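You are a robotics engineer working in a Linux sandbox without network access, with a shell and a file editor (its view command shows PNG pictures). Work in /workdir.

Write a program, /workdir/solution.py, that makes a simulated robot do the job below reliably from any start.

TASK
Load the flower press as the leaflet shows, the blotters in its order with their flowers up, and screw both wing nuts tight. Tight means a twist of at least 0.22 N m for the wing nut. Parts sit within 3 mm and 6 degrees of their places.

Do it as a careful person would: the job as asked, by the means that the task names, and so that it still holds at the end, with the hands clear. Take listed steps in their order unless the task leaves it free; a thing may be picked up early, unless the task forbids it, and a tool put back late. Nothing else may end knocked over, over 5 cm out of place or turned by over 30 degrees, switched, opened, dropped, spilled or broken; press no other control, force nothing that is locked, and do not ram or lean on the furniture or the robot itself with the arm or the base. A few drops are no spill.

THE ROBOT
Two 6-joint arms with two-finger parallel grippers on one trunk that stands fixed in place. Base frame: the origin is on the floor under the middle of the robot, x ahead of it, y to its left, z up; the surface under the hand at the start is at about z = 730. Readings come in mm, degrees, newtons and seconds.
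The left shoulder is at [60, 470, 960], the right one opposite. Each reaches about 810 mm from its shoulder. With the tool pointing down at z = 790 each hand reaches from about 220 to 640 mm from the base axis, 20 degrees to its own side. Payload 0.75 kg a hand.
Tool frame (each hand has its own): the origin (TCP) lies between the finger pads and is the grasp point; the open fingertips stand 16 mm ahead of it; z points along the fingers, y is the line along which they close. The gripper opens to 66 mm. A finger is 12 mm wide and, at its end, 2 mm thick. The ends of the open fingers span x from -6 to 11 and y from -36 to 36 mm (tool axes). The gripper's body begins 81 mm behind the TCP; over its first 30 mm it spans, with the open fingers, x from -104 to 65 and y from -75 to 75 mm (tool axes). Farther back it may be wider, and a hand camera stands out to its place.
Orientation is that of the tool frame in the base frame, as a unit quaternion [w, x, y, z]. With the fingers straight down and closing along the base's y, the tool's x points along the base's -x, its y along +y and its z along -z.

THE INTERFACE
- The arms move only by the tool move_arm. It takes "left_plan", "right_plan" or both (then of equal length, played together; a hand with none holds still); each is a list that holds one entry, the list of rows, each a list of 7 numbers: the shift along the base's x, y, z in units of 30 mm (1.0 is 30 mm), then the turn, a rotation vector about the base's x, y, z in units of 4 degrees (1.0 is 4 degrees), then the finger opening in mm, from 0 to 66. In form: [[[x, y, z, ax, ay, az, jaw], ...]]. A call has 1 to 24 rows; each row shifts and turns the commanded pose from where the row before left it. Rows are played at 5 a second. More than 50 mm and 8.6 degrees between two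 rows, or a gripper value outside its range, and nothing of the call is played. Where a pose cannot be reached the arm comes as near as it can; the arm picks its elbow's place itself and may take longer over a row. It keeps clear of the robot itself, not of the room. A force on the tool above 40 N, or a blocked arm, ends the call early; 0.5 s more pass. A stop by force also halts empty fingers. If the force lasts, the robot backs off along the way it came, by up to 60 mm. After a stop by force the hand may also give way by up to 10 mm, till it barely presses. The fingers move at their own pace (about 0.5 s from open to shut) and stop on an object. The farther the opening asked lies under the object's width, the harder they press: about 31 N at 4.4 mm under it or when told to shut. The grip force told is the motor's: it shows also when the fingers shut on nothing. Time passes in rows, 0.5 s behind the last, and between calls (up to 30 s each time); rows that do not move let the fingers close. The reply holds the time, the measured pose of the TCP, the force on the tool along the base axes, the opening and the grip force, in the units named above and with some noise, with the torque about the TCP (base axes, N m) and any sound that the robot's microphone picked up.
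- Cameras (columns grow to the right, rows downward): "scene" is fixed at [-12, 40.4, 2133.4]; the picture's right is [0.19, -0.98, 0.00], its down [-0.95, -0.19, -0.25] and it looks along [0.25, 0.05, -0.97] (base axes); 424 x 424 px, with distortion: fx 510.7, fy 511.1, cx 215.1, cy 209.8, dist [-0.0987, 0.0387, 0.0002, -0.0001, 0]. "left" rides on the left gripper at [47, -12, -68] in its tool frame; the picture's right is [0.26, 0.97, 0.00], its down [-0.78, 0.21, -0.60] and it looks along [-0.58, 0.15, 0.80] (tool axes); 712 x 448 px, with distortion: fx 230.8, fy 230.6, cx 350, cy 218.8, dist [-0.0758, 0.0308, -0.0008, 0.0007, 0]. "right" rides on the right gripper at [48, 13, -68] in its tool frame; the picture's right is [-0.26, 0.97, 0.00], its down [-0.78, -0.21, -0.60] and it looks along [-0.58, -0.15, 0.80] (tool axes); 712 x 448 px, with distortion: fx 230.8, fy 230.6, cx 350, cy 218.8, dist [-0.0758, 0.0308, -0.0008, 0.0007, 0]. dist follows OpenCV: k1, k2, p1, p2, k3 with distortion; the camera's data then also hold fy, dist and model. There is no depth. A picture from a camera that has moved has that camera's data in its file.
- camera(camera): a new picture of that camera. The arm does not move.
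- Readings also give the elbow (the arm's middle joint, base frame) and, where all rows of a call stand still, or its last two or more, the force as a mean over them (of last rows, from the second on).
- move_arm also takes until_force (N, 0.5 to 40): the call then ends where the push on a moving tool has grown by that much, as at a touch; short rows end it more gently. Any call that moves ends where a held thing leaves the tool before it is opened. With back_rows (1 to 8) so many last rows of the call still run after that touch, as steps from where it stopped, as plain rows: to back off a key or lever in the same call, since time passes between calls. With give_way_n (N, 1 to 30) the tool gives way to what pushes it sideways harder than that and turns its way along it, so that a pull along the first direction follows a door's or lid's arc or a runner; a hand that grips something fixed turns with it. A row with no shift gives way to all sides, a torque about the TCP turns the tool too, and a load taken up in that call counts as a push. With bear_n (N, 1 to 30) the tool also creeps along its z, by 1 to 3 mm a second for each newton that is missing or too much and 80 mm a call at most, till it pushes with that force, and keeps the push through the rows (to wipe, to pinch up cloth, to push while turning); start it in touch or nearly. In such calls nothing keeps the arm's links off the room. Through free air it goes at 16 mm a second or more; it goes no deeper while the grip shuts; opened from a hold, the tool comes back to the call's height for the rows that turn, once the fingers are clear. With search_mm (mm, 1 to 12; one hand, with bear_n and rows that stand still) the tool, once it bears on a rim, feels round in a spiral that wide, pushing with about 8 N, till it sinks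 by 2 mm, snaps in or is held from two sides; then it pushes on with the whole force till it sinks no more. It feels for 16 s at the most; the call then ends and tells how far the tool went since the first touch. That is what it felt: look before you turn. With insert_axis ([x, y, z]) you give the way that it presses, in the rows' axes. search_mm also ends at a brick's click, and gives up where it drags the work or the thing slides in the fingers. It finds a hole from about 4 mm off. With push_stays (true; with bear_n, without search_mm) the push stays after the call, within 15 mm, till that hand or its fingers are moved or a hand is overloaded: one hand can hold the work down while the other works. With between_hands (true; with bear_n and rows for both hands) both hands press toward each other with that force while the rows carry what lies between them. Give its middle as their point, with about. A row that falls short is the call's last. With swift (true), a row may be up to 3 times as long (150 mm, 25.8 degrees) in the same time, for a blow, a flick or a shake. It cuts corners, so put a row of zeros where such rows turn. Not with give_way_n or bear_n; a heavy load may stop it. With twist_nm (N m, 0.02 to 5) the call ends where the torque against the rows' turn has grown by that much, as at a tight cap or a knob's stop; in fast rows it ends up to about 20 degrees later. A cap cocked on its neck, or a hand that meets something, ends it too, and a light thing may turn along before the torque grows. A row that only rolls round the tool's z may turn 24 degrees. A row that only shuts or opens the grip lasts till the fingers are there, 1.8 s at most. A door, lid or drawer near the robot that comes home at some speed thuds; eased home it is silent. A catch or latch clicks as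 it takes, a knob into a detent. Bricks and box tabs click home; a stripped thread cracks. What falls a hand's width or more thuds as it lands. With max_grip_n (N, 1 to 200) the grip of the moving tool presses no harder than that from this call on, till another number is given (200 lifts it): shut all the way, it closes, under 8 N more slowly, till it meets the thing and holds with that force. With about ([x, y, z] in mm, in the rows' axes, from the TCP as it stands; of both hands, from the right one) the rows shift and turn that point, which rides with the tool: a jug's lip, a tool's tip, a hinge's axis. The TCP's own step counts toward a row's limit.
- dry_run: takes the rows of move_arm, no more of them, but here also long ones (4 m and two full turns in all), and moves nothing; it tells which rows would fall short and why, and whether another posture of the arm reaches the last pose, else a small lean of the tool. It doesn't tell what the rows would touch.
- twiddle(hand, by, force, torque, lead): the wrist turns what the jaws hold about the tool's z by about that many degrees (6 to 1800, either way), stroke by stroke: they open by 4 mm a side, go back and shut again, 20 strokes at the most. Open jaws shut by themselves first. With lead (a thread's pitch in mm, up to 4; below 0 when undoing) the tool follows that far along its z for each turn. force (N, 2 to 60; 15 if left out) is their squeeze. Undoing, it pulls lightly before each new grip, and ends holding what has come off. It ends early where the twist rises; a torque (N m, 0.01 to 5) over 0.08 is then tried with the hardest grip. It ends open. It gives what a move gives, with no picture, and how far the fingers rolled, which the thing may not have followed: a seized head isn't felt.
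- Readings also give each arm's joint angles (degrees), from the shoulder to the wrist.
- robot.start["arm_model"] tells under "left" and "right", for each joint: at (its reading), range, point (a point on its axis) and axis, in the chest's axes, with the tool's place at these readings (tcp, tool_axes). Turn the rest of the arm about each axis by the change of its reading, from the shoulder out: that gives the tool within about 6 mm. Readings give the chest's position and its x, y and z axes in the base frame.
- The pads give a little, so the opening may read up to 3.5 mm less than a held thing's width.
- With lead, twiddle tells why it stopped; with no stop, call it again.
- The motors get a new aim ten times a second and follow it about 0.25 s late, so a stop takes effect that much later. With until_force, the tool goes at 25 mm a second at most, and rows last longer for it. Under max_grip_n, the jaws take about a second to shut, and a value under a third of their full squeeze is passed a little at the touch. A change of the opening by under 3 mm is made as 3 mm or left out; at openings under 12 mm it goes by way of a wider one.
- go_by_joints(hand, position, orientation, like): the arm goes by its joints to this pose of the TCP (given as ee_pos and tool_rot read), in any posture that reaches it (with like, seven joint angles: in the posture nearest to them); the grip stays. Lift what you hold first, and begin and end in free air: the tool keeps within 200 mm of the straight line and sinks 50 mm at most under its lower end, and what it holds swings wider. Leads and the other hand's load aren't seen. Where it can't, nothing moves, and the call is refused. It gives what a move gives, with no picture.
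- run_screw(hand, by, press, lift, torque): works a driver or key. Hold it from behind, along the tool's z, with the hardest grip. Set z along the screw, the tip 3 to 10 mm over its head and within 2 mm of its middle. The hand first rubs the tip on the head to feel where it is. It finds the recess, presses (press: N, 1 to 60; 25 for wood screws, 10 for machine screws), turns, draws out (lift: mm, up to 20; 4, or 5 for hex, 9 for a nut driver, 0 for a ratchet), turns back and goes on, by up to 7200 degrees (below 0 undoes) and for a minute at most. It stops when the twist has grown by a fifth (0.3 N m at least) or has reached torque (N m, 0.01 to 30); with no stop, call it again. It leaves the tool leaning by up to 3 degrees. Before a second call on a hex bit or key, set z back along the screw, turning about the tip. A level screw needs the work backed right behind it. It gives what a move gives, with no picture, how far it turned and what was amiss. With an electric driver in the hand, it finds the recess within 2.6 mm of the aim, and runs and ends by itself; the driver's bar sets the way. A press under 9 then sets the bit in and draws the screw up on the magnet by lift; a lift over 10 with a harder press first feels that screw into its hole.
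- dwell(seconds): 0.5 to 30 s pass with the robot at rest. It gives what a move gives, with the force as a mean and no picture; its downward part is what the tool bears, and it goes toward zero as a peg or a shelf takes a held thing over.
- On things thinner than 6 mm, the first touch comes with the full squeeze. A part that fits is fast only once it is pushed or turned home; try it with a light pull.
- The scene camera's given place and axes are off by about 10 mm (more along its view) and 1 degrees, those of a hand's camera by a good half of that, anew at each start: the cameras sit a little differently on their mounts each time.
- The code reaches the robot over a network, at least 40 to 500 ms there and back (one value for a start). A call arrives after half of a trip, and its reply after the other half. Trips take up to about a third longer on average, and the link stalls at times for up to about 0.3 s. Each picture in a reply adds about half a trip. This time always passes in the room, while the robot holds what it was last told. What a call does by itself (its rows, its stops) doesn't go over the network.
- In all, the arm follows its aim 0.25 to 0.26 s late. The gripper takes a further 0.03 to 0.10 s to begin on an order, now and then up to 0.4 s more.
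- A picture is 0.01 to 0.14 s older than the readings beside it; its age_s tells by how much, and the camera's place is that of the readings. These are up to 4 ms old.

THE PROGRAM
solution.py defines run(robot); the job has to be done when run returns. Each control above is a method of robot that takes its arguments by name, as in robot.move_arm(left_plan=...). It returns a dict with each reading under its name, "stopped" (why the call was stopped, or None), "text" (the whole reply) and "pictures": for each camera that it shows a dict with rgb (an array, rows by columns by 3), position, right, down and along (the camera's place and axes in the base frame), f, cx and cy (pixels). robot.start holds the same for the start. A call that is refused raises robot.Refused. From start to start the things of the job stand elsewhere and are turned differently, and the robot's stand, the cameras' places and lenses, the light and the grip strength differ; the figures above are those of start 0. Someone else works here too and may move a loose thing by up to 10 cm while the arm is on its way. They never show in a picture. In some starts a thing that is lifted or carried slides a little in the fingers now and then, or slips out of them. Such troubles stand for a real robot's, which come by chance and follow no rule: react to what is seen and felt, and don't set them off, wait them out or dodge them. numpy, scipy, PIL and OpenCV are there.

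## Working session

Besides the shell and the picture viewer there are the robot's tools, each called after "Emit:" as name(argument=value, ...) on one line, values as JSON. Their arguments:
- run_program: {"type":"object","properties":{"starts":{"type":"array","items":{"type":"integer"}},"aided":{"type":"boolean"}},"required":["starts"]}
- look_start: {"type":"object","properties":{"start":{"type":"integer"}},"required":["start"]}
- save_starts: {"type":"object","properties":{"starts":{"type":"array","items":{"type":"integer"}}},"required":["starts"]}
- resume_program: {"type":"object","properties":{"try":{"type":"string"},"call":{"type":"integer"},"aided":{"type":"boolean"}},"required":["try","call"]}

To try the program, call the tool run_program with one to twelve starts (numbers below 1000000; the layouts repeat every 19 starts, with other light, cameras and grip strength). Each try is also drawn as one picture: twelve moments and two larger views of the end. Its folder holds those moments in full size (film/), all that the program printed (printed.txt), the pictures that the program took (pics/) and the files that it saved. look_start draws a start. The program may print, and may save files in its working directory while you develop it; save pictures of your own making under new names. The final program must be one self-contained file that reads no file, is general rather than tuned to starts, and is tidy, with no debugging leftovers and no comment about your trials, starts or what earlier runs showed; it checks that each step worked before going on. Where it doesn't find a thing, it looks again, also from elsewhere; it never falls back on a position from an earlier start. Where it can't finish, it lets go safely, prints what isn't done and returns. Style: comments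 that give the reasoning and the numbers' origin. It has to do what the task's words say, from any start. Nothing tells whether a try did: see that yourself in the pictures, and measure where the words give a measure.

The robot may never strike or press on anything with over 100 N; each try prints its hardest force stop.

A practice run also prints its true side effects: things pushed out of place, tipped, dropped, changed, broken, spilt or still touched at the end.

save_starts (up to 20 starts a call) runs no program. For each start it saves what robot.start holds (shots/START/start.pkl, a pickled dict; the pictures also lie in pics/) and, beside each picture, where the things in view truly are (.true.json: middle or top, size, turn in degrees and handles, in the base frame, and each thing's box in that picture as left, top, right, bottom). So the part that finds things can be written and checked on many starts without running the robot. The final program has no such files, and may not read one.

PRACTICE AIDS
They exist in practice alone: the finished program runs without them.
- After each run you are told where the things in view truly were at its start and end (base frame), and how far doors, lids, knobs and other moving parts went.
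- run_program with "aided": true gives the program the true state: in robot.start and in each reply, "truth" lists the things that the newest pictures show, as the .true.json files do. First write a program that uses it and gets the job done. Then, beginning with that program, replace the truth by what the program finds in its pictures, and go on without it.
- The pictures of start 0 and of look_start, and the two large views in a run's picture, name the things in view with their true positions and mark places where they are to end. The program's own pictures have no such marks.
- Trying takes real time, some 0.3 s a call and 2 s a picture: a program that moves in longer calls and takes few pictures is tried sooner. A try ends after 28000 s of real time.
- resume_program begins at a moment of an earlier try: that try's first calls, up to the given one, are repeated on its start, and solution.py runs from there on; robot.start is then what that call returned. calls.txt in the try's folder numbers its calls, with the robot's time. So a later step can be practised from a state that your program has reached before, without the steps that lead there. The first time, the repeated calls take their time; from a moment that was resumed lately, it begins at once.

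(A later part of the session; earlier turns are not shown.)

View /workdir/tmp/a.png

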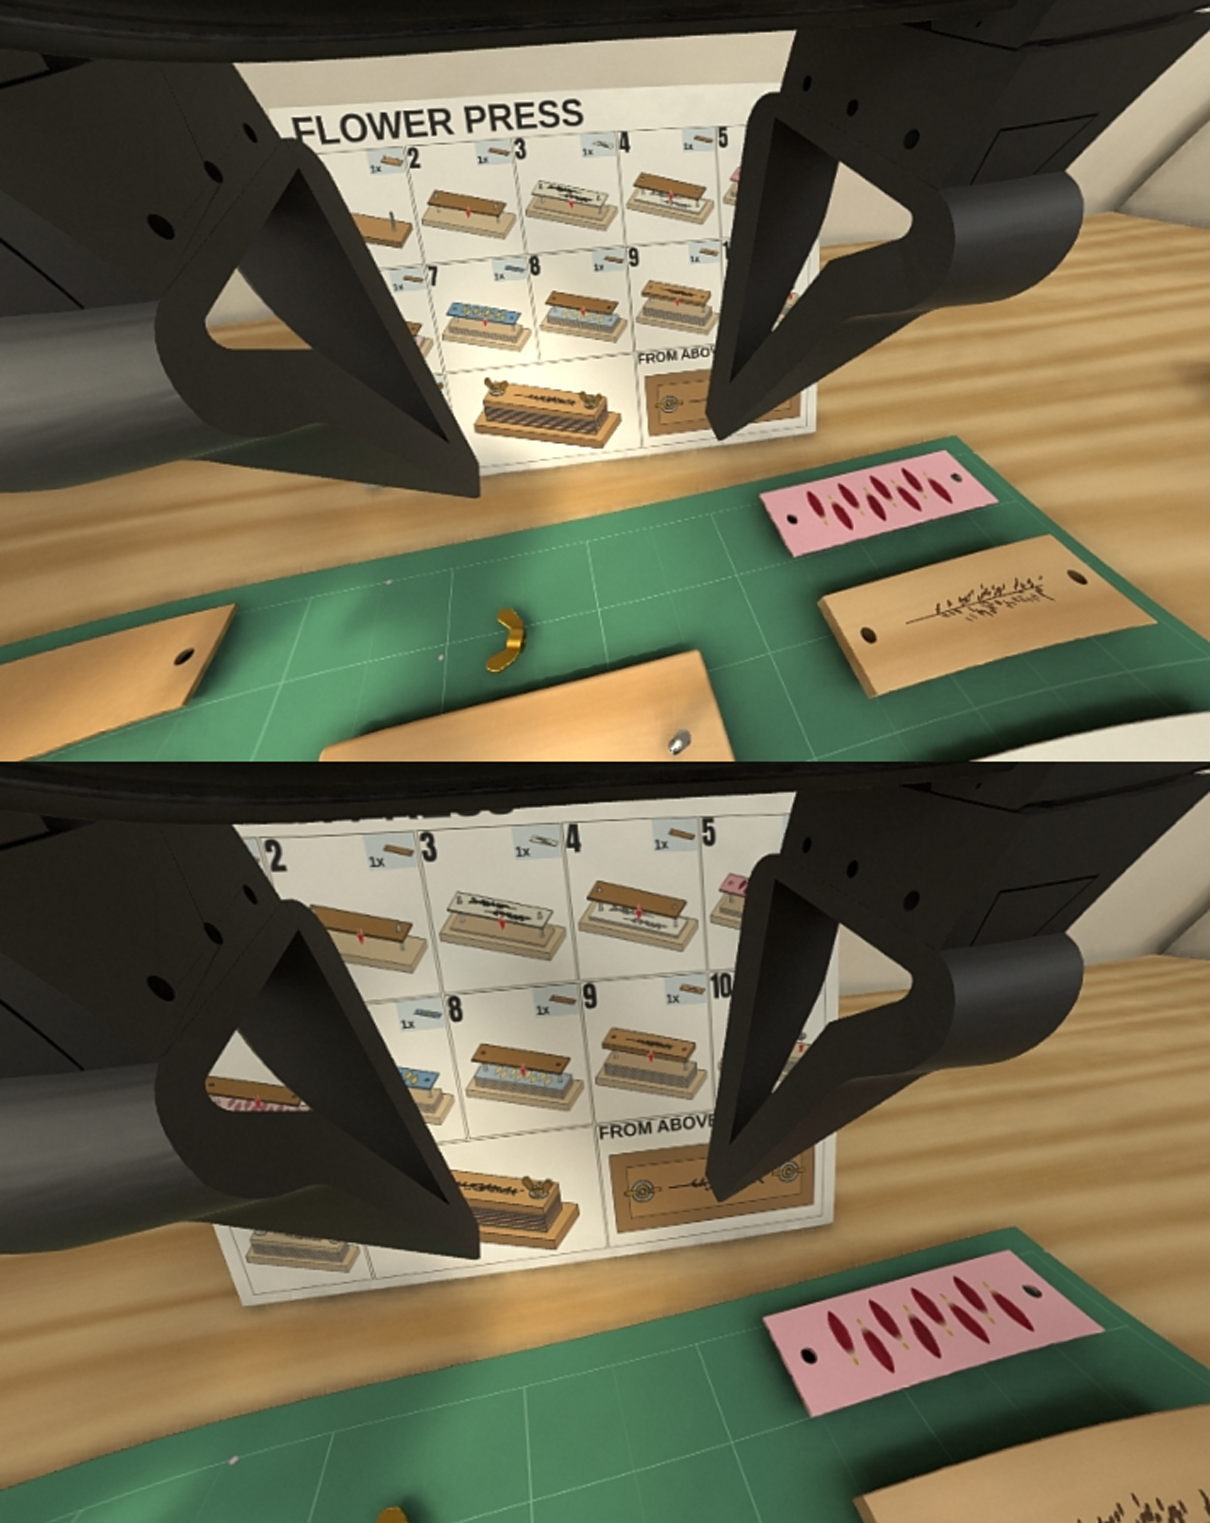

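View /workdir/tmp/b.png

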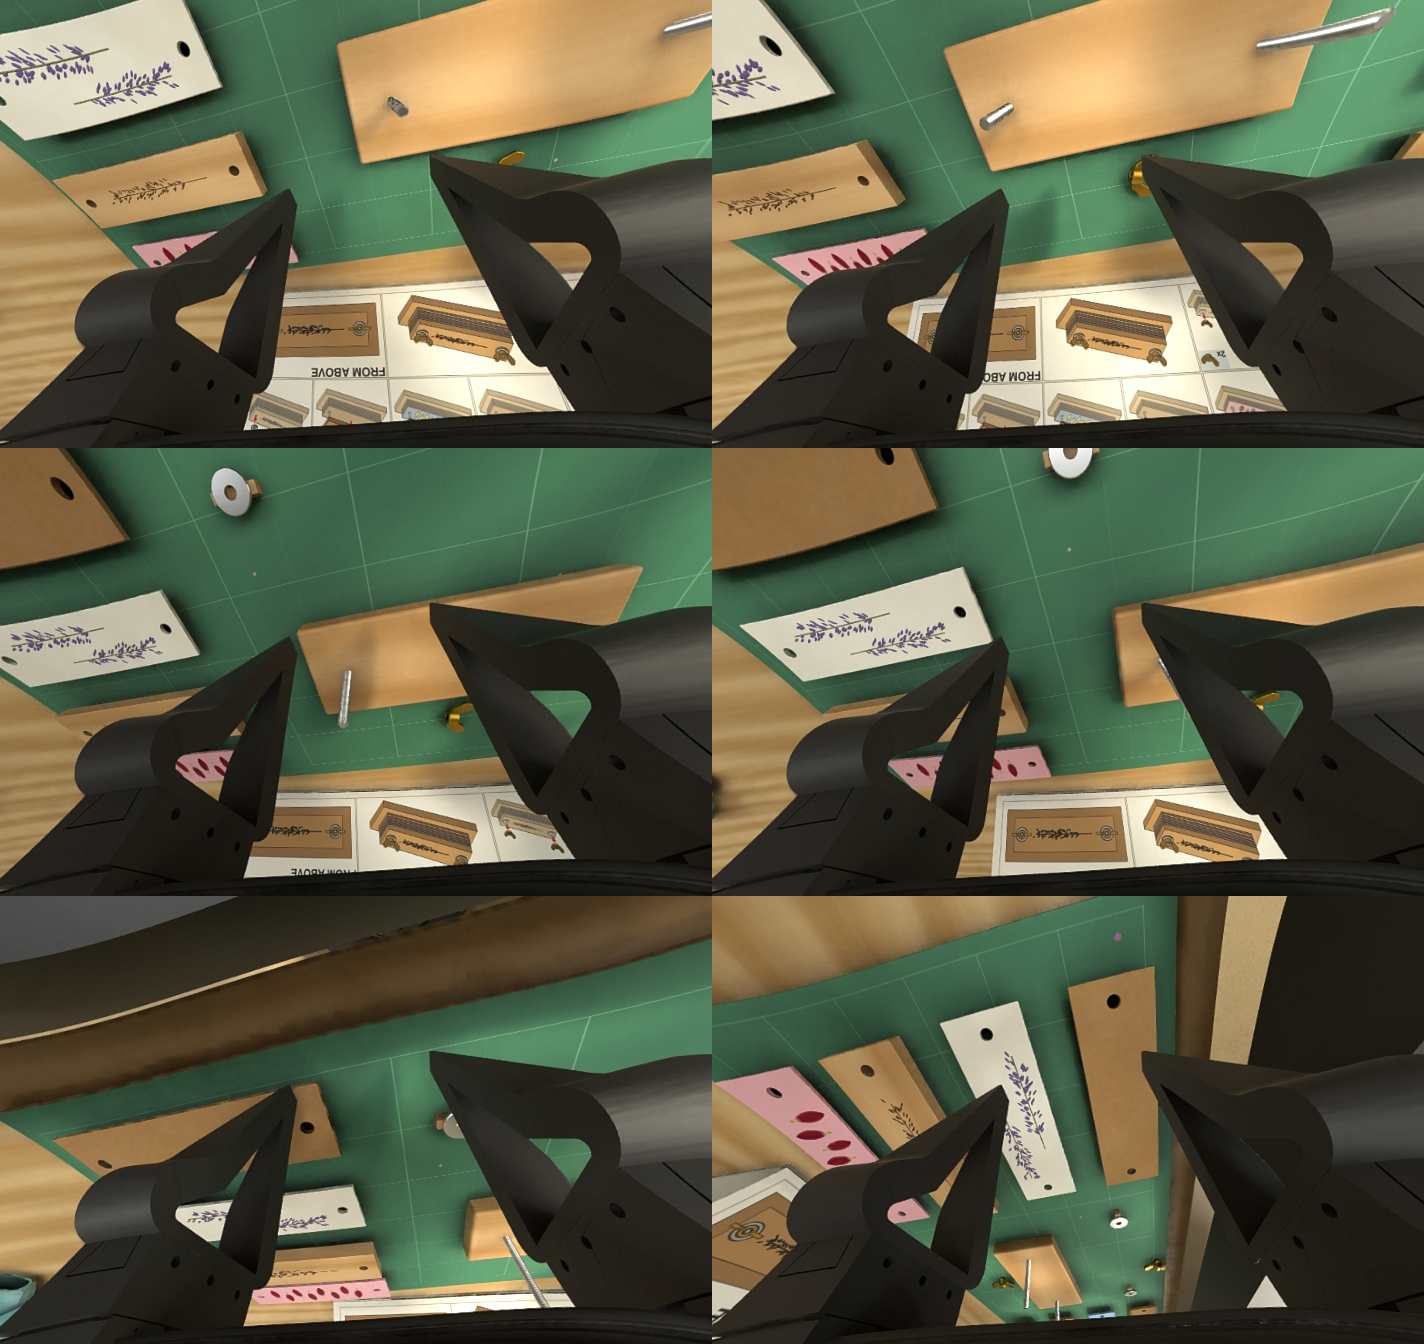

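```bash
cd /workdir; mkdir -p dev; cat > dev/kin.py <<'EOF'
import numpy as np, pickle
from scipy.spatial.transform import Rotation as Rot
DOWN=np.diag([-1.,1,-1])
def qR(q): return Rot.from_quat([q[1],q[2],q[3],q[0]]).as_matrix()
def rv(v): return Rot.from_rotvec(np.asarray(v,float),degrees=True).as_matrix()
def vr(R): return Rot.from_matrix(R).as_rotvec(degrees=True)
def Rz(a): return rv([0,0,a])
def Ry(a): return rv([0,a,0])
def Rx(a): return rv([a,0,0])
def T_(R,p):
    T=np.eye(4);T[:3,:3]=R;T[:3,3]=p;return T
J=[0,1,3,4,5,6]
class Kin:
    def __init__(s,start,h):
        m=start['arm_model'][h]
        C=np.array(start['chest axes']).T; c=np.array(start['chest position'])
        C=np.eye(3);c=np.array([0,0,960.])
        s.q0=np.array(m['at'])[J]; s.pt=np.array(m['point'])[J]@C.T+c
        ax=np.array(m['axis'])[J]@C.T; s.ax=ax/np.linalg.norm(ax,axis=1)[:,None]
        s.rng=np.array(m['range'])[J]
        s.T0=T_(Rot.from_matrix(C@np.array(m['tool_axes']).T).as_matrix(),C@np.array(m['tcp'])+c)
    def fk(s,q,jac=False):
        T=np.eye(4);A=[];P=[]
        for i in range(6):
            A.append(T[:3,:3]@s.ax[i]);P.append(T[:3,:3]@s.pt[i]+T[:3,3])
            R=rv(s.ax[i]*(q[i]-s.q0[i])); T=T@T_(R,s.pt[i]-R@s.pt[i])
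        T=T@s.T0
        if not jac: return T
        A=np.array(A);P=np.array(P)
        return T,np.vstack([np.cross(A,T[:3,3]-P).T*np.pi/180,A.T])
    def ik(s,T,q):
        q=np.array(q,float)
        for _ in range(40):
            F,Jm=s.fk(q,True)
            e=np.r_[T[:3,3]-F[:3,3],vr(T[:3,:3]@F[:3,:3].T)]
            if np.abs(e).max()<1e-4: break
            d=np.linalg.solve(Jm.T@Jm+1e-4*np.eye(6),Jm.T@e); q+=d*min(1,20/np.abs(d).max())
        return q
EOF
cat > dev/exp1.py <<'EOF'
def run(robot):
    S=robot.start; LOG=[]
    def strip(r): return {k:v for k,v in r.items() if k!='pictures'}
    cmd={h:[np.array(S[h+'_ee_pos']),qR(S[h+'_tool_rot'])] for h in('left','right')}
    last=[S]
    def go(h,p,R,jaw=66,tag='',still=1,**kw):
        p=np.array(p,float)
        d=p-cmd[h][0]; w=vr(R@cmd[h][1].T)
        n=int(max(1,np.ceil(np.linalg.norm(d)/30),np.ceil(np.linalg.norm(w)/7)))
        rows=[list(d/n/30)+list(w/n/4)+[jaw]]*n+[[0]*6+[jaw]]*still
        while rows:
            r=robot.move_arm(**{h+'_plan':[rows[:24]]},**kw); rows=rows[24:]
        cmd[h]=[p,R]; last[0]=r
        LOG.append(dict(k='move',h=h,p=p,R=R,r=strip(r),tag=tag,jaw=jaw))
        print(tag,h,'cmd',p.round(1),'err',(np.array(r[h+'_ee_pos'])-p).round(1),vr(qR(r[h+'_tool_rot'])@R.T).round(1),r[h+'_contact_force'],r['stopped'],r['time'])
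        return r
    def pic(h):
        r=robot.camera(camera=h); LOG.append(dict(k='pic',h=h,pic=r['pictures'][h],r=strip(last[0]),keys=list(r)))
    R=Rz(-90)@DOWN
    p0=np.array([400,70,880.])
    go('right',[330,-250,900],DOWN)
    go('left',p0,R); pic('left')
    for ax in range(3):
        for k in list(range(1,9))+list(range(7,-9,-1))+list(range(-7,1)):
            p=p0.copy();p[ax]+=k*1.5
            go('left',p,R,tag='step%d'%ax)
            if k in(8,-8): pic('left')
    for k in [1,2,3,4,3,2,1,0,-1,-2,-3,-4,-3,-2,-1,0]:
        go('left',p0,Rz(k*.5)@R,tag='yaw')
    pic('left')
    rng=np.random.default_rng(0)
    for p,yaw,tx,ty in [([400,110,850],-90,0,0),([400,60,860],-90,-20,0),([400,30,860],-90,-30,0),([380,100,860],0,0,0),([330,60,860],0,0,0),([440,90,830],-60,0,0),([475,60,800],-90,-15,0),([475,60,860],-90,-15,0),
                        ([420,330,860],-90,0,0),([340,330,810],-90,0,0),([340,300,810],90,0,0),([270,200,830],-90,0,0),([235,65,800],-90,0,0),([225,60,780],-30,0,0),([235,60,780],-140,0,0),([275,150,790],-90,0,0),([400,250,950],0,0,0)]:
        go('left',p,Rx(tx)@Ry(ty)@Rz(yaw)@DOWN,tag='tour'); pic('left')
    for j in (50,36,14,0,66):
        go('left',[400,250,950],DOWN,jaw=j,still=4); pic('left')
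    pickle.dump(dict(start=S,log=LOG),open('log.pkl','wb'))
EOF
cat dev/kin.py dev/exp1.py > solution.py
```

```text
(no output)
```

Emit:
run_program(starts=[1])

```text
start 1: the program ran to its end; ended at 220 s after 168 calls; force stops 0; side effects: none; picture: runs/004_start1/film.png
truly, at the start (base frame, mm): corrugated card middle [256.0, 310.0, 751.0], turned -90.0 degrees; white blotter middle [339.0, -250.0, 751.0], turned -90.0 degrees; corrugated card middle [422.0, 310.0, 751.0], turned -90.0 degrees; pink blotter middle [504.0, -250.0, 751.0], turned -90.0 degrees; corrugated card middle [256.0, -250.0, 751.0], turned -90.0 degrees; blue blotter middle [339.0, 310.0, 751.0], turned -90.0 degrees; corrugated card middle [505.0, 310.0, 751.0], turned -90.0 degrees; press top board middle [422.0, -250.0, 755.0], turned -90.0 degrees; washer middle [275.0, 145.0, 748.0], turned -90.0 degrees; washer middle [275.0, -85.0, 748.0], turned -90.0 degrees; wing nut middle [229.0, 60.0, 746.0], turned 161.0 degrees; wing nut middle [472.0, 39.0, 746.0], turned 166.0 degrees; press base middle [400.0, 30.0, 774.0], turned -90.0 degrees; green craft board middle [380.0, 30.0, 739.0], turned -90.0 degrees; flower press leaflet middle [701.0, -51.0, 863.0], turned -94.0 degrees
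truly, at the end (base frame, mm): corrugated card middle [256.0, 310.0, 751.0], turned -90.0 degrees; white blotter middle [339.0, -250.0, 751.0], turned -90.0 degrees; corrugated card middle [422.0, 310.0, 751.0], turned -90.0 degrees; pink blotter middle [504.0, -250.0, 751.0], turned -90.0 degrees; corrugated card middle [256.0, -250.0, 751.0], turned -90.0 degrees; blue blotter middle [339.0, 310.0, 751.0], turned -90.0 degrees; corrugated card middle [505.0, 310.0, 751.0], turned -90.0 degrees; press top board middle [422.0, -250.0, 755.0], turned -90.0 degrees; washer middle [275.0, 145.0, 748.0], turned -90.0 degrees; washer middle [275.0, -85.0, 748.0], turned -90.0 degrees; wing nut middle [229.0, 60.0, 746.0], turned 161.0 degrees; wing nut middle [472.0, 39.0, 746.0], turned 166.0 degrees; press base middle [400.0, 30.0, 774.0], turned -90.0 degrees; green craft board middle [380.0, 30.0, 739.0], turned -90.0 degrees; flower press leaflet middle [701.0, -51.0, 863.0], turned -94.0 degrees
  2.4 -5.6] [0.7 1.6 0. ] [1.1, -0.3, -0.6] None 145.2
yaw left cmd [400.  70. 880.] err [-2.6  2.1 -5.5] [ 0.6  1.7 -0.1] [-0.3, 0.7, -0.8] None 146.5
yaw left cmd [400.  70. 880.] err [-2.3  2.3 -5.5] [ 0.7  1.6 -0.1] [0.1, -0.3, -0.1] None 147.8
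yaw left cmd [400.  70. 880.] err [-2.4  2.2 -5.4] [ 0.6  1.5 -0. ] [2.0, -0.4, 0.1] None 149.2
tour left cmd [400. 110. 850.] err [ -3.7   2.8 -10.7] [1.1 2.  0.2] [5.4, -5.3, -2.3] None 151.0
tour left cmd [400.  60. 860.] err [ -4.2   3.  -12.3] [ 1.1  2.1 -0.3] [4.5, -3.6, -1.7] None 153.1
tour left cmd [400.  30. 860.] err [-2.   1.5 -2.1] [ 0.2  1.  -0.4] [1.9, -1.5, 0.4] None 155.2
tour left cmd [380. 100. 860.] err [-3.9  1.8  0. ] [ 0.1 -0.1  0. ] [-3.4, 3.3, 0.2] None 159.5
tour left cmd [330.  60. 860.] err [-3.2  3.   0. ] [ 0.2 -0.2  0. ] [-2.9, 3.1, -0.5] None 161.5
tour left cmd [440.  90. 830.] err [-3.2  2.7 -0.4] [-0.1  0.7 -0. ] [-3.9, 4.8, 0.6] None 164.8
tour left cmd [475.  60. 800.] err [-5.   3.9 -1.1] [0.3 1.4 0.1] [-4.3, 3.7, 0.6] None 167.3
tour left cmd [475.  60. 860.] err [ -6.6   3.6 -20.2] [ 0.9  2.5 -0.1] [0.3, -0.1, -2.2] None 169.2
tour left cmd [420. 330. 860.] err [-4.2  0.6 -3.6] [-0.2  2.2  0.2] [4.8, -2.2, -1.4] None 172.7
tour left cmd [340. 330. 810.] err [-2.2  1.5 -0.1] [-0.   1.8 -0.2] [3.3, -2.3, -2.1] None 175.0
tour left cmd [340. 300. 810.] err [-4.5  0.8  2.8] [ 1.1 -0.   0. ] [-2.5, 1.9, 0.7] None 182.6
tour left cmd [270. 200. 830.] err [-2.8  3.8  2.3] [0.1 1.4 0.2] [-1.2, 1.7, -0.9] None 190.0
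tour left cmd [235.  65. 800.] err [-3.2  4.7  2.6] [-0.   1.1  0.1] [-1.8, 4.2, 0.2] None 192.6
tour left cmd [225.  60. 780.] err [ 6.5  8.9 22.5] [ -0.6   0.9 -55.4] [-0.3, 1.9, 1.5] None 194.2
tour left cmd [235.  60. 780.] err [ 5.6  8.2 20.5] [  1.1   1.5 -55.3] [-1.1, 2.1, 0.4] None 199.0
tour left cmd [275. 150. 790.] err [ 4.8  6.2 15.7] [  0.4   2.4 -55.9] [1.8, -2.7, -2.1] None 202.1
tour left cmd [400. 250. 950.] err [ 5.1  5.  10.2] [ -0.8   1.6 -55.6] [0.1, -1.0, -3.1] None 206.3
 left cmd [400. 250. 950.] err [ 5.4  5.2 12.2] [ -0.7   1.7 -55.6] [-0.3, -0.1, -1.6] None 208.8
 left cmd [400. 250. 950.] err [ 5.5  5.2 13.4] [ -0.6   1.7 -55.7] [0.1, 0.9, -2.1] None 211.5
 left cmd [400. 250. 950.] err [ 6.3  4.8 13.6] [ -0.7   1.3 -55.7] [3.5, -2.7, -0.1] None 214.0
 left cmd [400. 250. 950.] err [ 6.3  4.9 13.9] [ -0.6   1.3 -55.7] [1.7, -2.0, -1.4] None 216.6
 left cmd [400. 250. 950.] err [ 6.1  4.3 14.4] [ -0.8   1.3 -55.7] [0.9, -1.3, -1.3] None 219.2
```

```bash
cd /workdir; ls runs; cat runs/004_start1/printed.txt | cut -c1-130 | awk 'NR<36 || NR>66'
```

```text
002_start1
003_start1
004_start1
 right cmd [ 330. -250.  900.] err [-0.9  0.6  0.5] [-0.2  0.3 -0.3] [2.4, 2.7, -1.2] None 2.2
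 left cmd [400.  70. 880.] err [-3.1  4.1 -1.4] [0.3 1.3 0.5] [-4.2, 3.6, -0.7] None 5.8
step0 left cmd [401.5  70.  880. ] err [-3.   2.2 -2.1] [ 0.2  1.2 -0. ] [-4.6, 4.6, -0.4] None 7.5
step0 left cmd [403.  70. 880.] err [-3.6  2.  -1.4] [ 0.2  1.2 -0.2] [-4.0, 5.7, -0.5] None 8.7
step0 left cmd [404.5  70.  880. ] err [-3.5  1.5 -0.9] [ 0.2  1.2 -0.2] [-4.0, 4.3, -1.1] None 10.0
step0 left cmd [406.  70. 880.] err [-3.4  2.2 -1.3] [ 0.2  1.2 -0.2] [-4.2, 4.3, 0.2] None 11.2
step0 left cmd [407.5  70.  880. ] err [-3.   1.9 -0.9] [ 0.2  1.2 -0.2] [-4.1, 4.8, -1.3] None 12.5
step0 left cmd [409.  70. 880.] err [-4.   1.8 -1. ] [ 0.2  1.3 -0.2] [-3.9, 5.1, -0.3] None 13.7
step0 left cmd [410.5  70.  880. ] err [-3.7  1.5 -0.7] [ 0.2  1.3 -0.2] [-5.1, 4.9, -0.3] None 15.0
step0 left cmd [412.  70. 880.] err [-3.3  2.4 -1.1] [ 0.2  1.3 -0.2] [-3.9, 4.6, -0.2] None 16.2
step0 left cmd [410.5  70.  880. ] err [-1.7  2.2 -1.1] [ 0.2  1.3 -0.2] [-3.5, 4.4, -0.5] None 18.0
step0 left cmd [409.  70. 880.] err [-0.2  2.2 -1.2] [ 0.2  1.3 -0.2] [0.5, -1.3, 1.4] None 19.2
step0 left cmd [407.5  70.  880. ] err [-1.2  2.4 -3.8] [ 0.4  1.5 -0.2] [2.3, -2.4, -0.1] None 20.5
step0 left cmd [406.  70. 880.] err [-1.2  2.5 -5.7] [ 0.6  1.5 -0.2] [2.3, -3.0, 0.6] None 21.7
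step0 left cmd [404.5  70.  880. ] err [-1.1  2.7 -7.2] [ 0.7  1.7 -0.2] [4.4, -3.6, -0.3] None 23.0
step0 left cmd [403.  70. 880.] err [-2.2  2.4 -9.3] [ 0.9  1.9 -0.2] [4.3, -4.8, 0.4] None 24.2
step0 left cmd [401.5  70.  880. ] err [-1.1  2.7 -9.8] [ 0.9  1.9 -0. ] [4.0, -4.4, -0.5] None 25.4
step0 left cmd [400.  70. 880.] err [ -2.1   3.2 -12.9] [ 1.1  2.1 -0.1] [4.9, -6.2, -0.2] None 26.6
step0 left cmd [398.5  70.  880. ] err [ -1.6   3.9 -13.5] [ 1.1  2.1 -0.1] [4.0, -4.3, -1.0] None 27.8
step0 left cmd [397.  70. 880.] err [ -1.7   3.5 -12.8] [ 1.1  2.1 -0.1] [4.8, -5.9, -2.2] None 29.1
step0 left cmd [395.5  70.  880. ] err [ -1.8   3.5 -13.1] [ 1.1  2.1 -0.1] [4.7, -6.1, -1.4] None 30.5
step0 left cmd [394.  70. 880.] err [ -2.2   3.8 -12.5] [ 1.1  2.1 -0.1] [5.5, -6.0, -0.5] None 31.8
step0 left cmd [392.5  70.  880. ] err [ -1.6   3.1 -12.4] [ 1.1  2.1 -0.1] [4.9, -6.1, -0.6] None 32.9
step0 left cmd [391.  70. 880.] err [ -1.8   3.4 -13. ] [ 1.1  2.1 -0.1] [4.2, -7.0, -0.1] None 34.2
step0 left cmd [389.5  70.  880. ] err [ -1.6   4.  -13. ] [ 1.1  2.1 -0.1] [5.0, -6.0, -0.8] None 35.4
step0 left cmd [388.  70. 880.] err [ -1.7   4.  -12.2] [ 1.1  2.1 -0.1] [5.3, -5.7, -0.4] None 36.6
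step0 left cmd [389.5  70.  880. ] err [ -3.2   3.9 -11.9] [ 1.1  2.1 -0.1] [2.3, -2.4, -1.8] None 38.3
step0 left cmd [391.  70. 880.] err [ -4.3   3.4 -10.6] [ 1.1  2.  -0. ] [-0.8, 0.9, -1.5] None 39.5
step0 left cmd [392.5  70.  880. ] err [-4.4  2.3 -8.3] [ 0.8  1.8 -0.2] [-2.8, 1.8, -1.8] None 40.7
step0 left cmd [394.  70. 880.] err [-4.3  2.1 -6.7] [ 0.7  1.7 -0.2] [-1.4, 2.7, -1.7] None 42.0
step0 left cmd [395.5  70.  880. ] err [-4.7  2.7 -5.9] [ 0.6  1.6 -0.2] [-2.3, 2.7, -0.7] None 43.3
step0 left cmd [397.  70. 880.] err [-4.   1.8 -3.3] [ 0.3  1.5 -0.2] [-2.6, 2.5, -0.4] None 44.6
step0 left cmd [398.5  70.  880. ] err [-3.9  1.3 -1.3] [ 0.2  1.3 -0.2] [-3.4, 4.1, -0.1] None 45.9
step0 left cmd [400.  70. 880.] err [-3.9  1.6 -0.5] [ 0.1  1.4 -0.2] [-4.1, 4.3, -0.5] None 47.2
step1 left cmd [400.   71.5 880. ] err [-2.5  1.2 -0.6] [ 0.1  1.4 -0.2] [-0.5, 0.7, 1.4] None 48.4
step2 left cmd [400.   70.  881.5] err [ -4.2   1.5 -14.5] [ 1.1  2.2 -0.1] [1.8, -3.0, -2.0] None 89.2
step2 left cmd [400.  70. 883.] err [ -4.9   2.2 -15.4] [ 1.3  2.3 -0.1] [1.7, -1.5, -2.9] None 90.3
step2 left cmd [400.   70.  884.5] err [ -4.9   2.4 -16.6] [ 1.3  2.4 -0.1] [1.0, -1.3, -2.3] None 91.7
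step2 left cmd [400.  70. 886.] err [ -5.3   2.8 -17. ] [ 1.4  2.5 -0.1] [0.6, -1.5, -2.6] None 93.0
step2 left cmd [400.   70.  887.5] err [ -5.    3.5 -16.3] [ 1.4  2.4 -0.1] [1.0, -0.9, -2.3] None 94.3
step2 left cmd [400.  70. 889.] err [ -4.9   3.4 -16.1] [ 1.4  2.4 -0.1] [0.4, -1.4, -2.6] None 95.5
step2 left cmd [400.   70.  890.5] err [ -5.2   3.8 -16.6] [ 1.4  2.4 -0.1] [1.7, -0.9, -3.1] None 96.8
step2 left cmd [400.  70. 892.] err [ -4.5   3.1 -16. ] [ 1.3  2.3 -0.1] [1.6, -1.5, -3.6] None 98.0
step2 left cmd [400.   70.  890.5] err [ -4.4   3.1 -13.9] [ 1.1  2.3 -0.1] [0.4, -0.6, -2.0] None 99.7
step2 left cmd [400.  70. 889.] err [ -4.2   3.  -12. ] [ 1.1  2.3 -0.1] [0.6, -2.0, -1.0] None 101.0
step2 left cmd [400.   70.  887.5] err [ -4.    2.5 -10.1] [ 1.1  2.1 -0.1] [2.4, -2.2, -0.6] None 102.2
step2 left cmd [400.  70. 886.] err [-3.2  1.5 -8.7] [ 0.8  1.9 -0. ] [1.9, -3.3, 0.3] None 103.5
step2 left cmd [400.   70.  884.5] err [-2.9  1.2 -7.1] [ 0.6  1.8 -0.2] [3.0, -3.8, -0.1] None 104.8
step2 left cmd [400.  70. 883.] err [-2.5  1.2 -6.2] [ 0.6  1.7 -0. ] [3.0, -3.2, -0.3] None 106.0
step2 left cmd [400.   70.  881.5] err [-2.7  1.4 -5.4] [ 0.6  1.7 -0. ] [3.5, -3.4, 0.6] None 107.2
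step2 left cmd [400.  70. 880.] err [-2.7  1.5 -5.1] [ 0.5  1.6 -0. ] [2.9, -3.7, 0.9] None 108.5
step2 left cmd [400.   70.  878.5] err [-2.7  1.5 -3.6] [ 0.5  1.6 -0. ] [1.2, -1.0, 0.0] None 109.7
step2 left cmd [400.  70. 877.] err [-2.3  1.1 -3. ] [ 0.3  1.5 -0. ] [2.8, -2.9, 1.4] None 111.0
step2 left cmd [400.   70.  875.5] err [-2.2  1.  -1.6] [ 0.3  1.5 -0. ] [1.1, -1.5, 1.0] None 112.2
step2 left cmd [400.  70. 874.] err [-2.4  1.3 -2.1] [ 0.3  1.5 -0. ] [0.5, -1.2, 0.5] None 113.5
step2 left cmd [400.   70.  872.5] err [-2.2  1.2 -0.8] [ 0.2  1.4 -0. ] [1.2, -2.1, 1.2] None 114.9
step2 left cmd [400.  70. 871.] err [-1.8  0.9  0.6] [ 0.1  1.2 -0. ] [0.4, -1.0, 1.7] None 116.1
step2 left cmd [400.   70.  869.5] err [-1.6  0.8  1. ] [-0.1  1.2 -0. ] [1.3, -1.0, 2.2] None 117.3
step2 left cmd [400.  70. 868.] err [-1.7  0.8  1.4] [-0.1  1.2 -0. ] [0.8, -0.1, 1.3] None 118.6
step2 left cmd [400.   70.  869.5] err [-1.8  0.9 -0.4] [-0.1  1.2 -0. ] [-0.2, -0.1, 0.0] None 120.2
step2 left cmd [400.  70. 871.] err [-1.8  1.  -2.1] [-0.1  1.2 -0. ] [1.0, -0.6, 0.3] None 121.5
step2 left cmd [400.   70.  872.5] err [-2.4  1.6 -3.6] [ 0.2  1.3 -0. ] [-0.1, 0.5, 0.0] None 122.7
step2 left cmd [400.  70. 874.] err [-3.3  2.8 -5. ] [ 0.5  1.6 -0. ] [-2.8, 3.2, -1.1] None 123.9
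step2 left cmd [400.   70.  875.5] err [-3.6  2.7 -5.9] [ 0.6  1.7 -0. ] [-1.5, 2.4, 0.0] None 125.2
step2 left cmd [400.  70. 877.] err [-3.5  2.8 -6.8] [ 0.6  1.7 -0. ] [-2.3, 1.5, -0.9] None 126.4
step2 left cmd [400.   70.  878.5] err [-3.7  3.  -7.7] [ 0.6  1.8 -0. ] [-1.5, 2.4, -1.3] None 127.7
step2 left cmd [400.  70. 880.] err [-3.9  3.2 -8.7] [ 0.8  1.9 -0. ] [-1.5, 1.7, -1.8] None 128.9
yaw left cmd [400.  70. 880.] err [-3.7  2.7 -8.5] [ 0.6  1.8 -0.2] [1.4, -2.1, 0.1] None 130.1
yaw left cmd [400.  70. 880.] err [-3.5  2.5 -8.4] [ 0.6  1.7 -0.4] [1.5, -1.9, -0.8] None 131.3
yaw left cmd [400.  70. 880.] err [-2.9  2.8 -7.1] [0.7 1.7 0.2] [-1.5, 2.5, -1.8] None 132.6
yaw left cmd [400.  70. 880.] err [-2.8  2.7 -6.8] [ 0.8  1.6 -0.3] [-2.8, 2.2, -1.6] None 133.8
yaw left cmd [400.  70. 880.] err [-2.7  2.6 -6.6] [0.6 1.6 0.3] [-1.1, 1.7, -1.7] None 135.1
yaw left cmd [400.  70. 880.] err [-2.8  1.9 -7.1] [0.4 1.5 0.1] [3.4, -1.7, -0.6] None 136.3
yaw left cmd [400.  70. 880.] err [-3.3  2.2 -6.9] [ 0.6  1.7 -0. ] [0.0, -0.2, -1.1] None 137.5
yaw left cmd [400.  70. 880.] err [-3.   2.4 -6.8] [0.6 1.6 0.3] [0.4, 0.4, -1.3] None 138.8
yaw left cmd [400.  70. 880.] err [-2.7  2.5 -6.6] [0.7 1.6 0.2] [-0.6, 0.9, -1.0] None 140.1
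yaw left cmd [400.  70. 880.] err [-2.5  2.6 -6.5] [0.7 1.6 0.4] [-0.2, 0.0, -0.8] None 141.4
yaw left cmd [400.  70. 880.] err [-2.8  2.4 -6.3] [0.6 1.7 0.4] [-1.9, 1.3, -0.6] None 142.7
yaw left cmd [400.  70. 880.] err [-2.5  2.4 -5.9] [0.6 1.7 0.2] [-2.0, 2.0, -1.0] None 143.9
yaw left cmd [400.  70. 880.] err [-2.3  2.4 -5.6] [0.7 1.6 0. ] [1.1, -0.3, -0.6] None 145.2
yaw left cmd [400.  70. 880.] err [-2.6  2.1 -5.5] [ 0.6  1.7 -0.1] [-0.3, 0.7, -0.8] None 146.5
yaw left cmd [400.  70. 880.] err [-2.3  2.3 -5.5] [ 0.7  1.6 -0.1] [0.1, -0.3, -0.1] None 147.8
yaw left cmd [400.  70. 880.] err [-2.4  2.2 -5.4] [ 0.6  1.5 -0. ] [2.0, -0.4, 0.1] None 149.2
tour left cmd [400. 110. 850.] err [ -3.7   2.8 -10.7] [1.1 2.  0.2] [5.4, -5.3, -2.3] None 151.0
tour left cmd [400.  60. 860.] err [ -4.2   3.  -12.3] [ 1.1  2.1 -0.3] [4.5, -3.6, -1.7] None 153.1
tour left cmd [400.  30. 860.] err [-2.   1.5 -2.1] [ 0.2  1.  -0.4] [1.9, -1.5, 0.4] None 155.2
tour left cmd [380. 100. 860.] err [-3.9  1.8  0. ] [ 0.1 -0.1  0. ] [-3.4, 3.3, 0.2] None 159.5
tour left cmd [330.  60. 860.] err [-3.2  3.   0. ] [ 0.2 -0.2  0. ] [-2.9, 3.1, -0.5] None 161.5
tour left cmd [440.  90. 830.] err [-3.2  2.7 -0.4] [-0.1  0.7 -0. ] [-3.9, 4.8, 0.6] None 164.8
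tour left cmd [475.  60. 800.] err [-5.   3.9 -1.1] [0.3 1.4 0.1] [-4.3, 3.7, 0.6] None 167.3
tour left cmd [475.  60. 860.] err [ -6.6   3.6 -20.2] [ 0.9  2.5 -0.1] [0.3, -0.1, -2.2] None 169.2
tour left cmd [420. 330. 860.] err [-4.2  0.6 -3.6] [-0.2  2.2  0.2] [4.8, -2.2, -1.4] None 172.7
tour left cmd [340. 330. 810.] err [-2.2  1.5 -0.1] [-0.   1.8 -0.2] [3.3, -2.3, -2.1] None 175.0
tour left cmd [340. 300. 810.] err [-4.5  0.8  2.8] [ 1.1 -0.   0. ] [-2.5, 1.9, 0.7] None 182.6
tour left cmd [270. 200. 830.] err [-2.8  3.8  2.3] [0.1 1.4 0.2] [-1.2, 1.7, -0.9] None 190.0
tour left cmd [235.  65. 800.] err [-3.2  4.7  2.6] [-0.   1.1  0.1] [-1.8, 4.2, 0.2] None 192.6
tour left cmd [225.  60. 780.] err [ 6.5  8.9 22.5] [ -0.6   0.9 -55.4] [-0.3, 1.9, 1.5] None 194.2
tour left cmd [235.  60. 780.] err [ 5.6  8.2 20.5] [  1.1   1.5 -55.3] [-1.1, 2.1, 0.4] None 199.0
tour left cmd [275. 150. 790.] err [ 4.8  6.2 15.7] [  0.4   2.4 -55.9] [1.8, -2.7, -2.1] None 202.1
tour left cmd [400. 250. 950.] err [ 5.1  5.  10.2] [ -0.8   1.6 -55.6] [0.1, -1.0, -3.1] None 206.3
 left cmd [400. 250. 950.] err [ 5.4  5.2 12.2] [ -0.7   1.7 -55.6] [-0.3, -0.1, -1.6] None 208.8
 left cmd [400. 250. 950.] err [ 5.5  5.2 13.4] [ -0.6   1.7 -55.7] [0.1, 0.9, -2.1] None 211.5
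 left cmd [400. 250. 950.] err [ 6.3  4.8 13.6] [ -0.7   1.3 -55.7] [3.5, -2.7, -0.1] None 214.0
 left cmd [400. 250. 950.] err [ 6.3  4.9 13.9] [ -0.6   1.3 -55.7] [1.7, -2.0, -1.4] None 216.6
 left cmd [400. 250. 950.] err [ 6.1  4.3 14.4] [ -0.8   1.3 -55.7] [0.9, -1.3, -1.3] None 219.2
```

```bash
cd /workdir; cat > tmp/an1.py <<'EOF'
import sys; sys.path.insert(0,'dev')
from kin import *
np.set_printoptions(suppress=True,linewidth=200,precision=2)
D=pickle.load(open('runs/004_start1/log.pkl','rb'));S=D['start']
K=Kin(S,'left')
rows=[]
for e in D['log']:
    if e['k']!='move' or e['h']!='left': continue
    r=e['r']; q=np.array(r['left_joint angles'])[J]
    Tm=T_(qR(r['left_tool_rot']),r['left_ee_pos'])
    F=K.fk(q); qm=K.ik(Tm,q); qc=K.ik(T_(e['R'],e['p']),q)
    rows.append(np.r_[qc,qm,F[:3,3]-Tm[:3,3],q])
    ex=[l for l in r['text'].split('\n') if not(l.startswith('left_') or l.startswith('right_') or l.startswith('time') or l.startswith('chest') or l.startswith('left joints'))]
    if ex: print(e['p'],ex)
    if e['tag']=='tour': print(q,qm-qc,F[:3,3]-Tm[:3,3])
rows=np.array(rows)
import matplotlib; matplotlib.use('Agg'); import matplotlib.pyplot as plt
f,a=plt.subplots(6,1,figsize=(14,12))
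n=113
for i in range(6):
    a[i].plot(rows[:n,i],'.-');a[i].plot(rows[:n,6+i],'.-');a[i].plot(rows[:n,15+i],'k.',ms=2);a[i].grid()
plt.tight_layout();plt.savefig('tmp/a.png',dpi=80)
print([e['keys'] for e in D['log'] if e['k']=='pic'][0])
EOF
python3 tmp/an1.py
```

```text
[ 46.4  36.5  78.5   0.8  67.2 -43.7] [-0.21  1.46 -0.37  0.81  1.07 -0.38] [0.08 0.05 0.04]
[ 45.   34.3  83.   18.7  52.1 -55.3] [-0.19  1.45 -0.23  0.7   1.23 -0.47] [-0.07 -0.39  0.03]
[ 44.8  34.2  84.3  31.3  44.7 -64.8] [-0.21  0.27 -0.13  0.49  1.02 -0.47] [ 0.08 -0.29  0.36]
[49.4 32.4 81.5 -0.2 66.1 49.5] [ 0.28 -0.71  1.25 -0.18 -0.53  0.35] [0.33 0.04 0.08]
[56.9 32.7 81.1 -0.3 66.4 57. ] [ 0.25 -0.74  1.32 -0.35 -0.51  0.39] [-0.48  0.32 -0.55]
[ 44.8  44.5  65.5   0.6  70.4 -15.5] [-0.18 -0.55  1.12  0.63 -0.14 -0.4 ] [ 0.21 -0.01  0.28]
[ 40.6  50.3  62.   13.8  59.8 -55.4] [-0.21 -0.4   0.98  0.71  0.75 -0.26] [ 0.32 -0.01 -0.16]
[ 40.7  47.7  58.6  13.2  66.9 -53.6] [-0.17  1.62  0.81  1.03  0.21 -0.5 ] [ 0.06 -0.46  0.18]
[ 20.9  17.  108.4   1.1  56.6 -69.7] [-0.38  0.82 -0.42  1.21  1.56 -0.91] [ 0.12 -0.08 -0.34]
[ 26.   12.6 127.5   1.1  41.5 -65. ] [-0.57  0.43 -0.64  1.18  1.82 -1.62] [0.08 0.01 0.02]
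[ 32.1  13.4 125.3  -1.4  41.9 123.1] [ 0.89 -0.72  0.39 -1.44  0.94  1.97] [0.29 0.2  0.09]
[ 51.5  12.6 121.2   1.3  47.1 -39.1] [-0.63 -0.53  0.24  1.4   1.22 -1.43] [-0.06  0.27  0.1 ]
[ 66.3  30.3  98.2   1.4  52.1 -24.5] [-0.33 -0.89  1.04  1.32  0.31 -1.07] [-0.33 -0.16 -0.12]
[225.  60. 780.] ["left hand out of reach, approached as far as the arm can: row 2 (row 2: the arm would meet the robot's body; short by 3.0 mm and 7.0 degrees)"]
[ 66.4  30.3  98.2   1.3  51.9 -19.9] [ -1.69  -3.36   0.83   1.23   2.85 -57.83] [-0.18 -0.19 -0.03]
[  65.8   32.    95.6    0.    54.3 -129.6] [ -1.12  -2.27  -0.66   0.12   4.7  -56.49] [-0.09  0.03 -0.36]
[ 54.6  23.4 110.2   0.8  48.8 -91.9] [ -1.46  -1.34  -1.73   0.9    5.32 -57.99] [ 0.07  0.6  -0.52]
[ 31.5  12.5  93.    0.9  76.  -24.4] [ -1.42   0.66  -2.96   0.88   3.74 -57.23] [ 0.3  -0.36 -0.05]Traceback (most recent call last):
  File "/workdir/tmp/an1.py", line 17, in <module>
    import matplotlib; matplotlib.use('Agg'); import matplotlib.pyplot as plt
    ^^^^^^^^^^^^^^^^^
ModuleNotFoundError: No module named 'matplotlib'
```

```bash
cd /workdir; cat > dev/plot.py <<'EOF'
import cv2,numpy as np
COL=[(200,80,0),(0,100,255),(0,160,0),(0,0,200),(160,0,160),(0,0,0)]
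def panels(P,fn,W=1300,H=170):
    """P: list of (title,[y or (x,y)], line?)"""
    out=[]
    for p in P:
        t,ser=p[:2]; line=p[2] if len(p)>2 else True
        im=np.full((H,W,3),255,np.uint8)
        ser=[(np.arange(len(s)),np.array(s)) if not isinstance(s,tuple) else (np.array(s[0]),np.array(s[1])) for s in ser]
        x0=min(s[0].min() for s in ser);x1=max(s[0].max() for s in ser)+1e-9;y0=min(s[1].min() for s in ser);y1=max(s[1].max() for s in ser)+1e-9
        for k,(x,y) in enumerate(ser):
            pts=np.c_[60+(x-x0)/(x1-x0)*(W-70),H-10-(y-y0)/(y1-y0)*(H-20)].astype(np.int32)
            if line: cv2.polylines(im,[pts],False,COL[k%6],1,cv2.LINE_AA)
            for q in pts: cv2.circle(im,tuple(map(int,q)),2,COL[k%6],-1)
        cv2.putText(im,'%.2f'%y1,(0,14),0,.4,(0,0,0));cv2.putText(im,'%.2f'%y0,(0,H-6),0,.4,(0,0,0));cv2.putText(im,t+' x:%.2f..%.2f'%(x0,x1),(0,H//2),0,.4,(0,0,0))
        im[-1]=128;out.append(im)
    cv2.imwrite(fn,np.vstack(out))
EOF
sed -i '/^import matplotlib/,$d' tmp/an1.py; cat >> tmp/an1.py <<'EOF'
from plot import *
n=113
panels([('q%d'%i,[rows[:n,i],rows[:n,6+i]]) for i in range(6)],'tmp/a.png')
print([e['keys'] for e in D['log'] if e['k']=='pic'][0])
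EOF
python3 tmp/an1.py | tail -1
python3 -c "
import cv2,numpy as np,glob
fs=sorted(glob.glob('runs/004_start1/pics/*_left.png'));print(len(fs))
ims=[cv2.imread(f) for f in fs]
s=[ims[i] for i in (9,11,14,15,18,21)]
cv2.imwrite('tmp/b.png',np.vstack([np.hstack(s[r*2:r*2+2]) for r in range(3)]))
"
```

```text
['stopped', 'text', 'taken', 'pictures']
31
```

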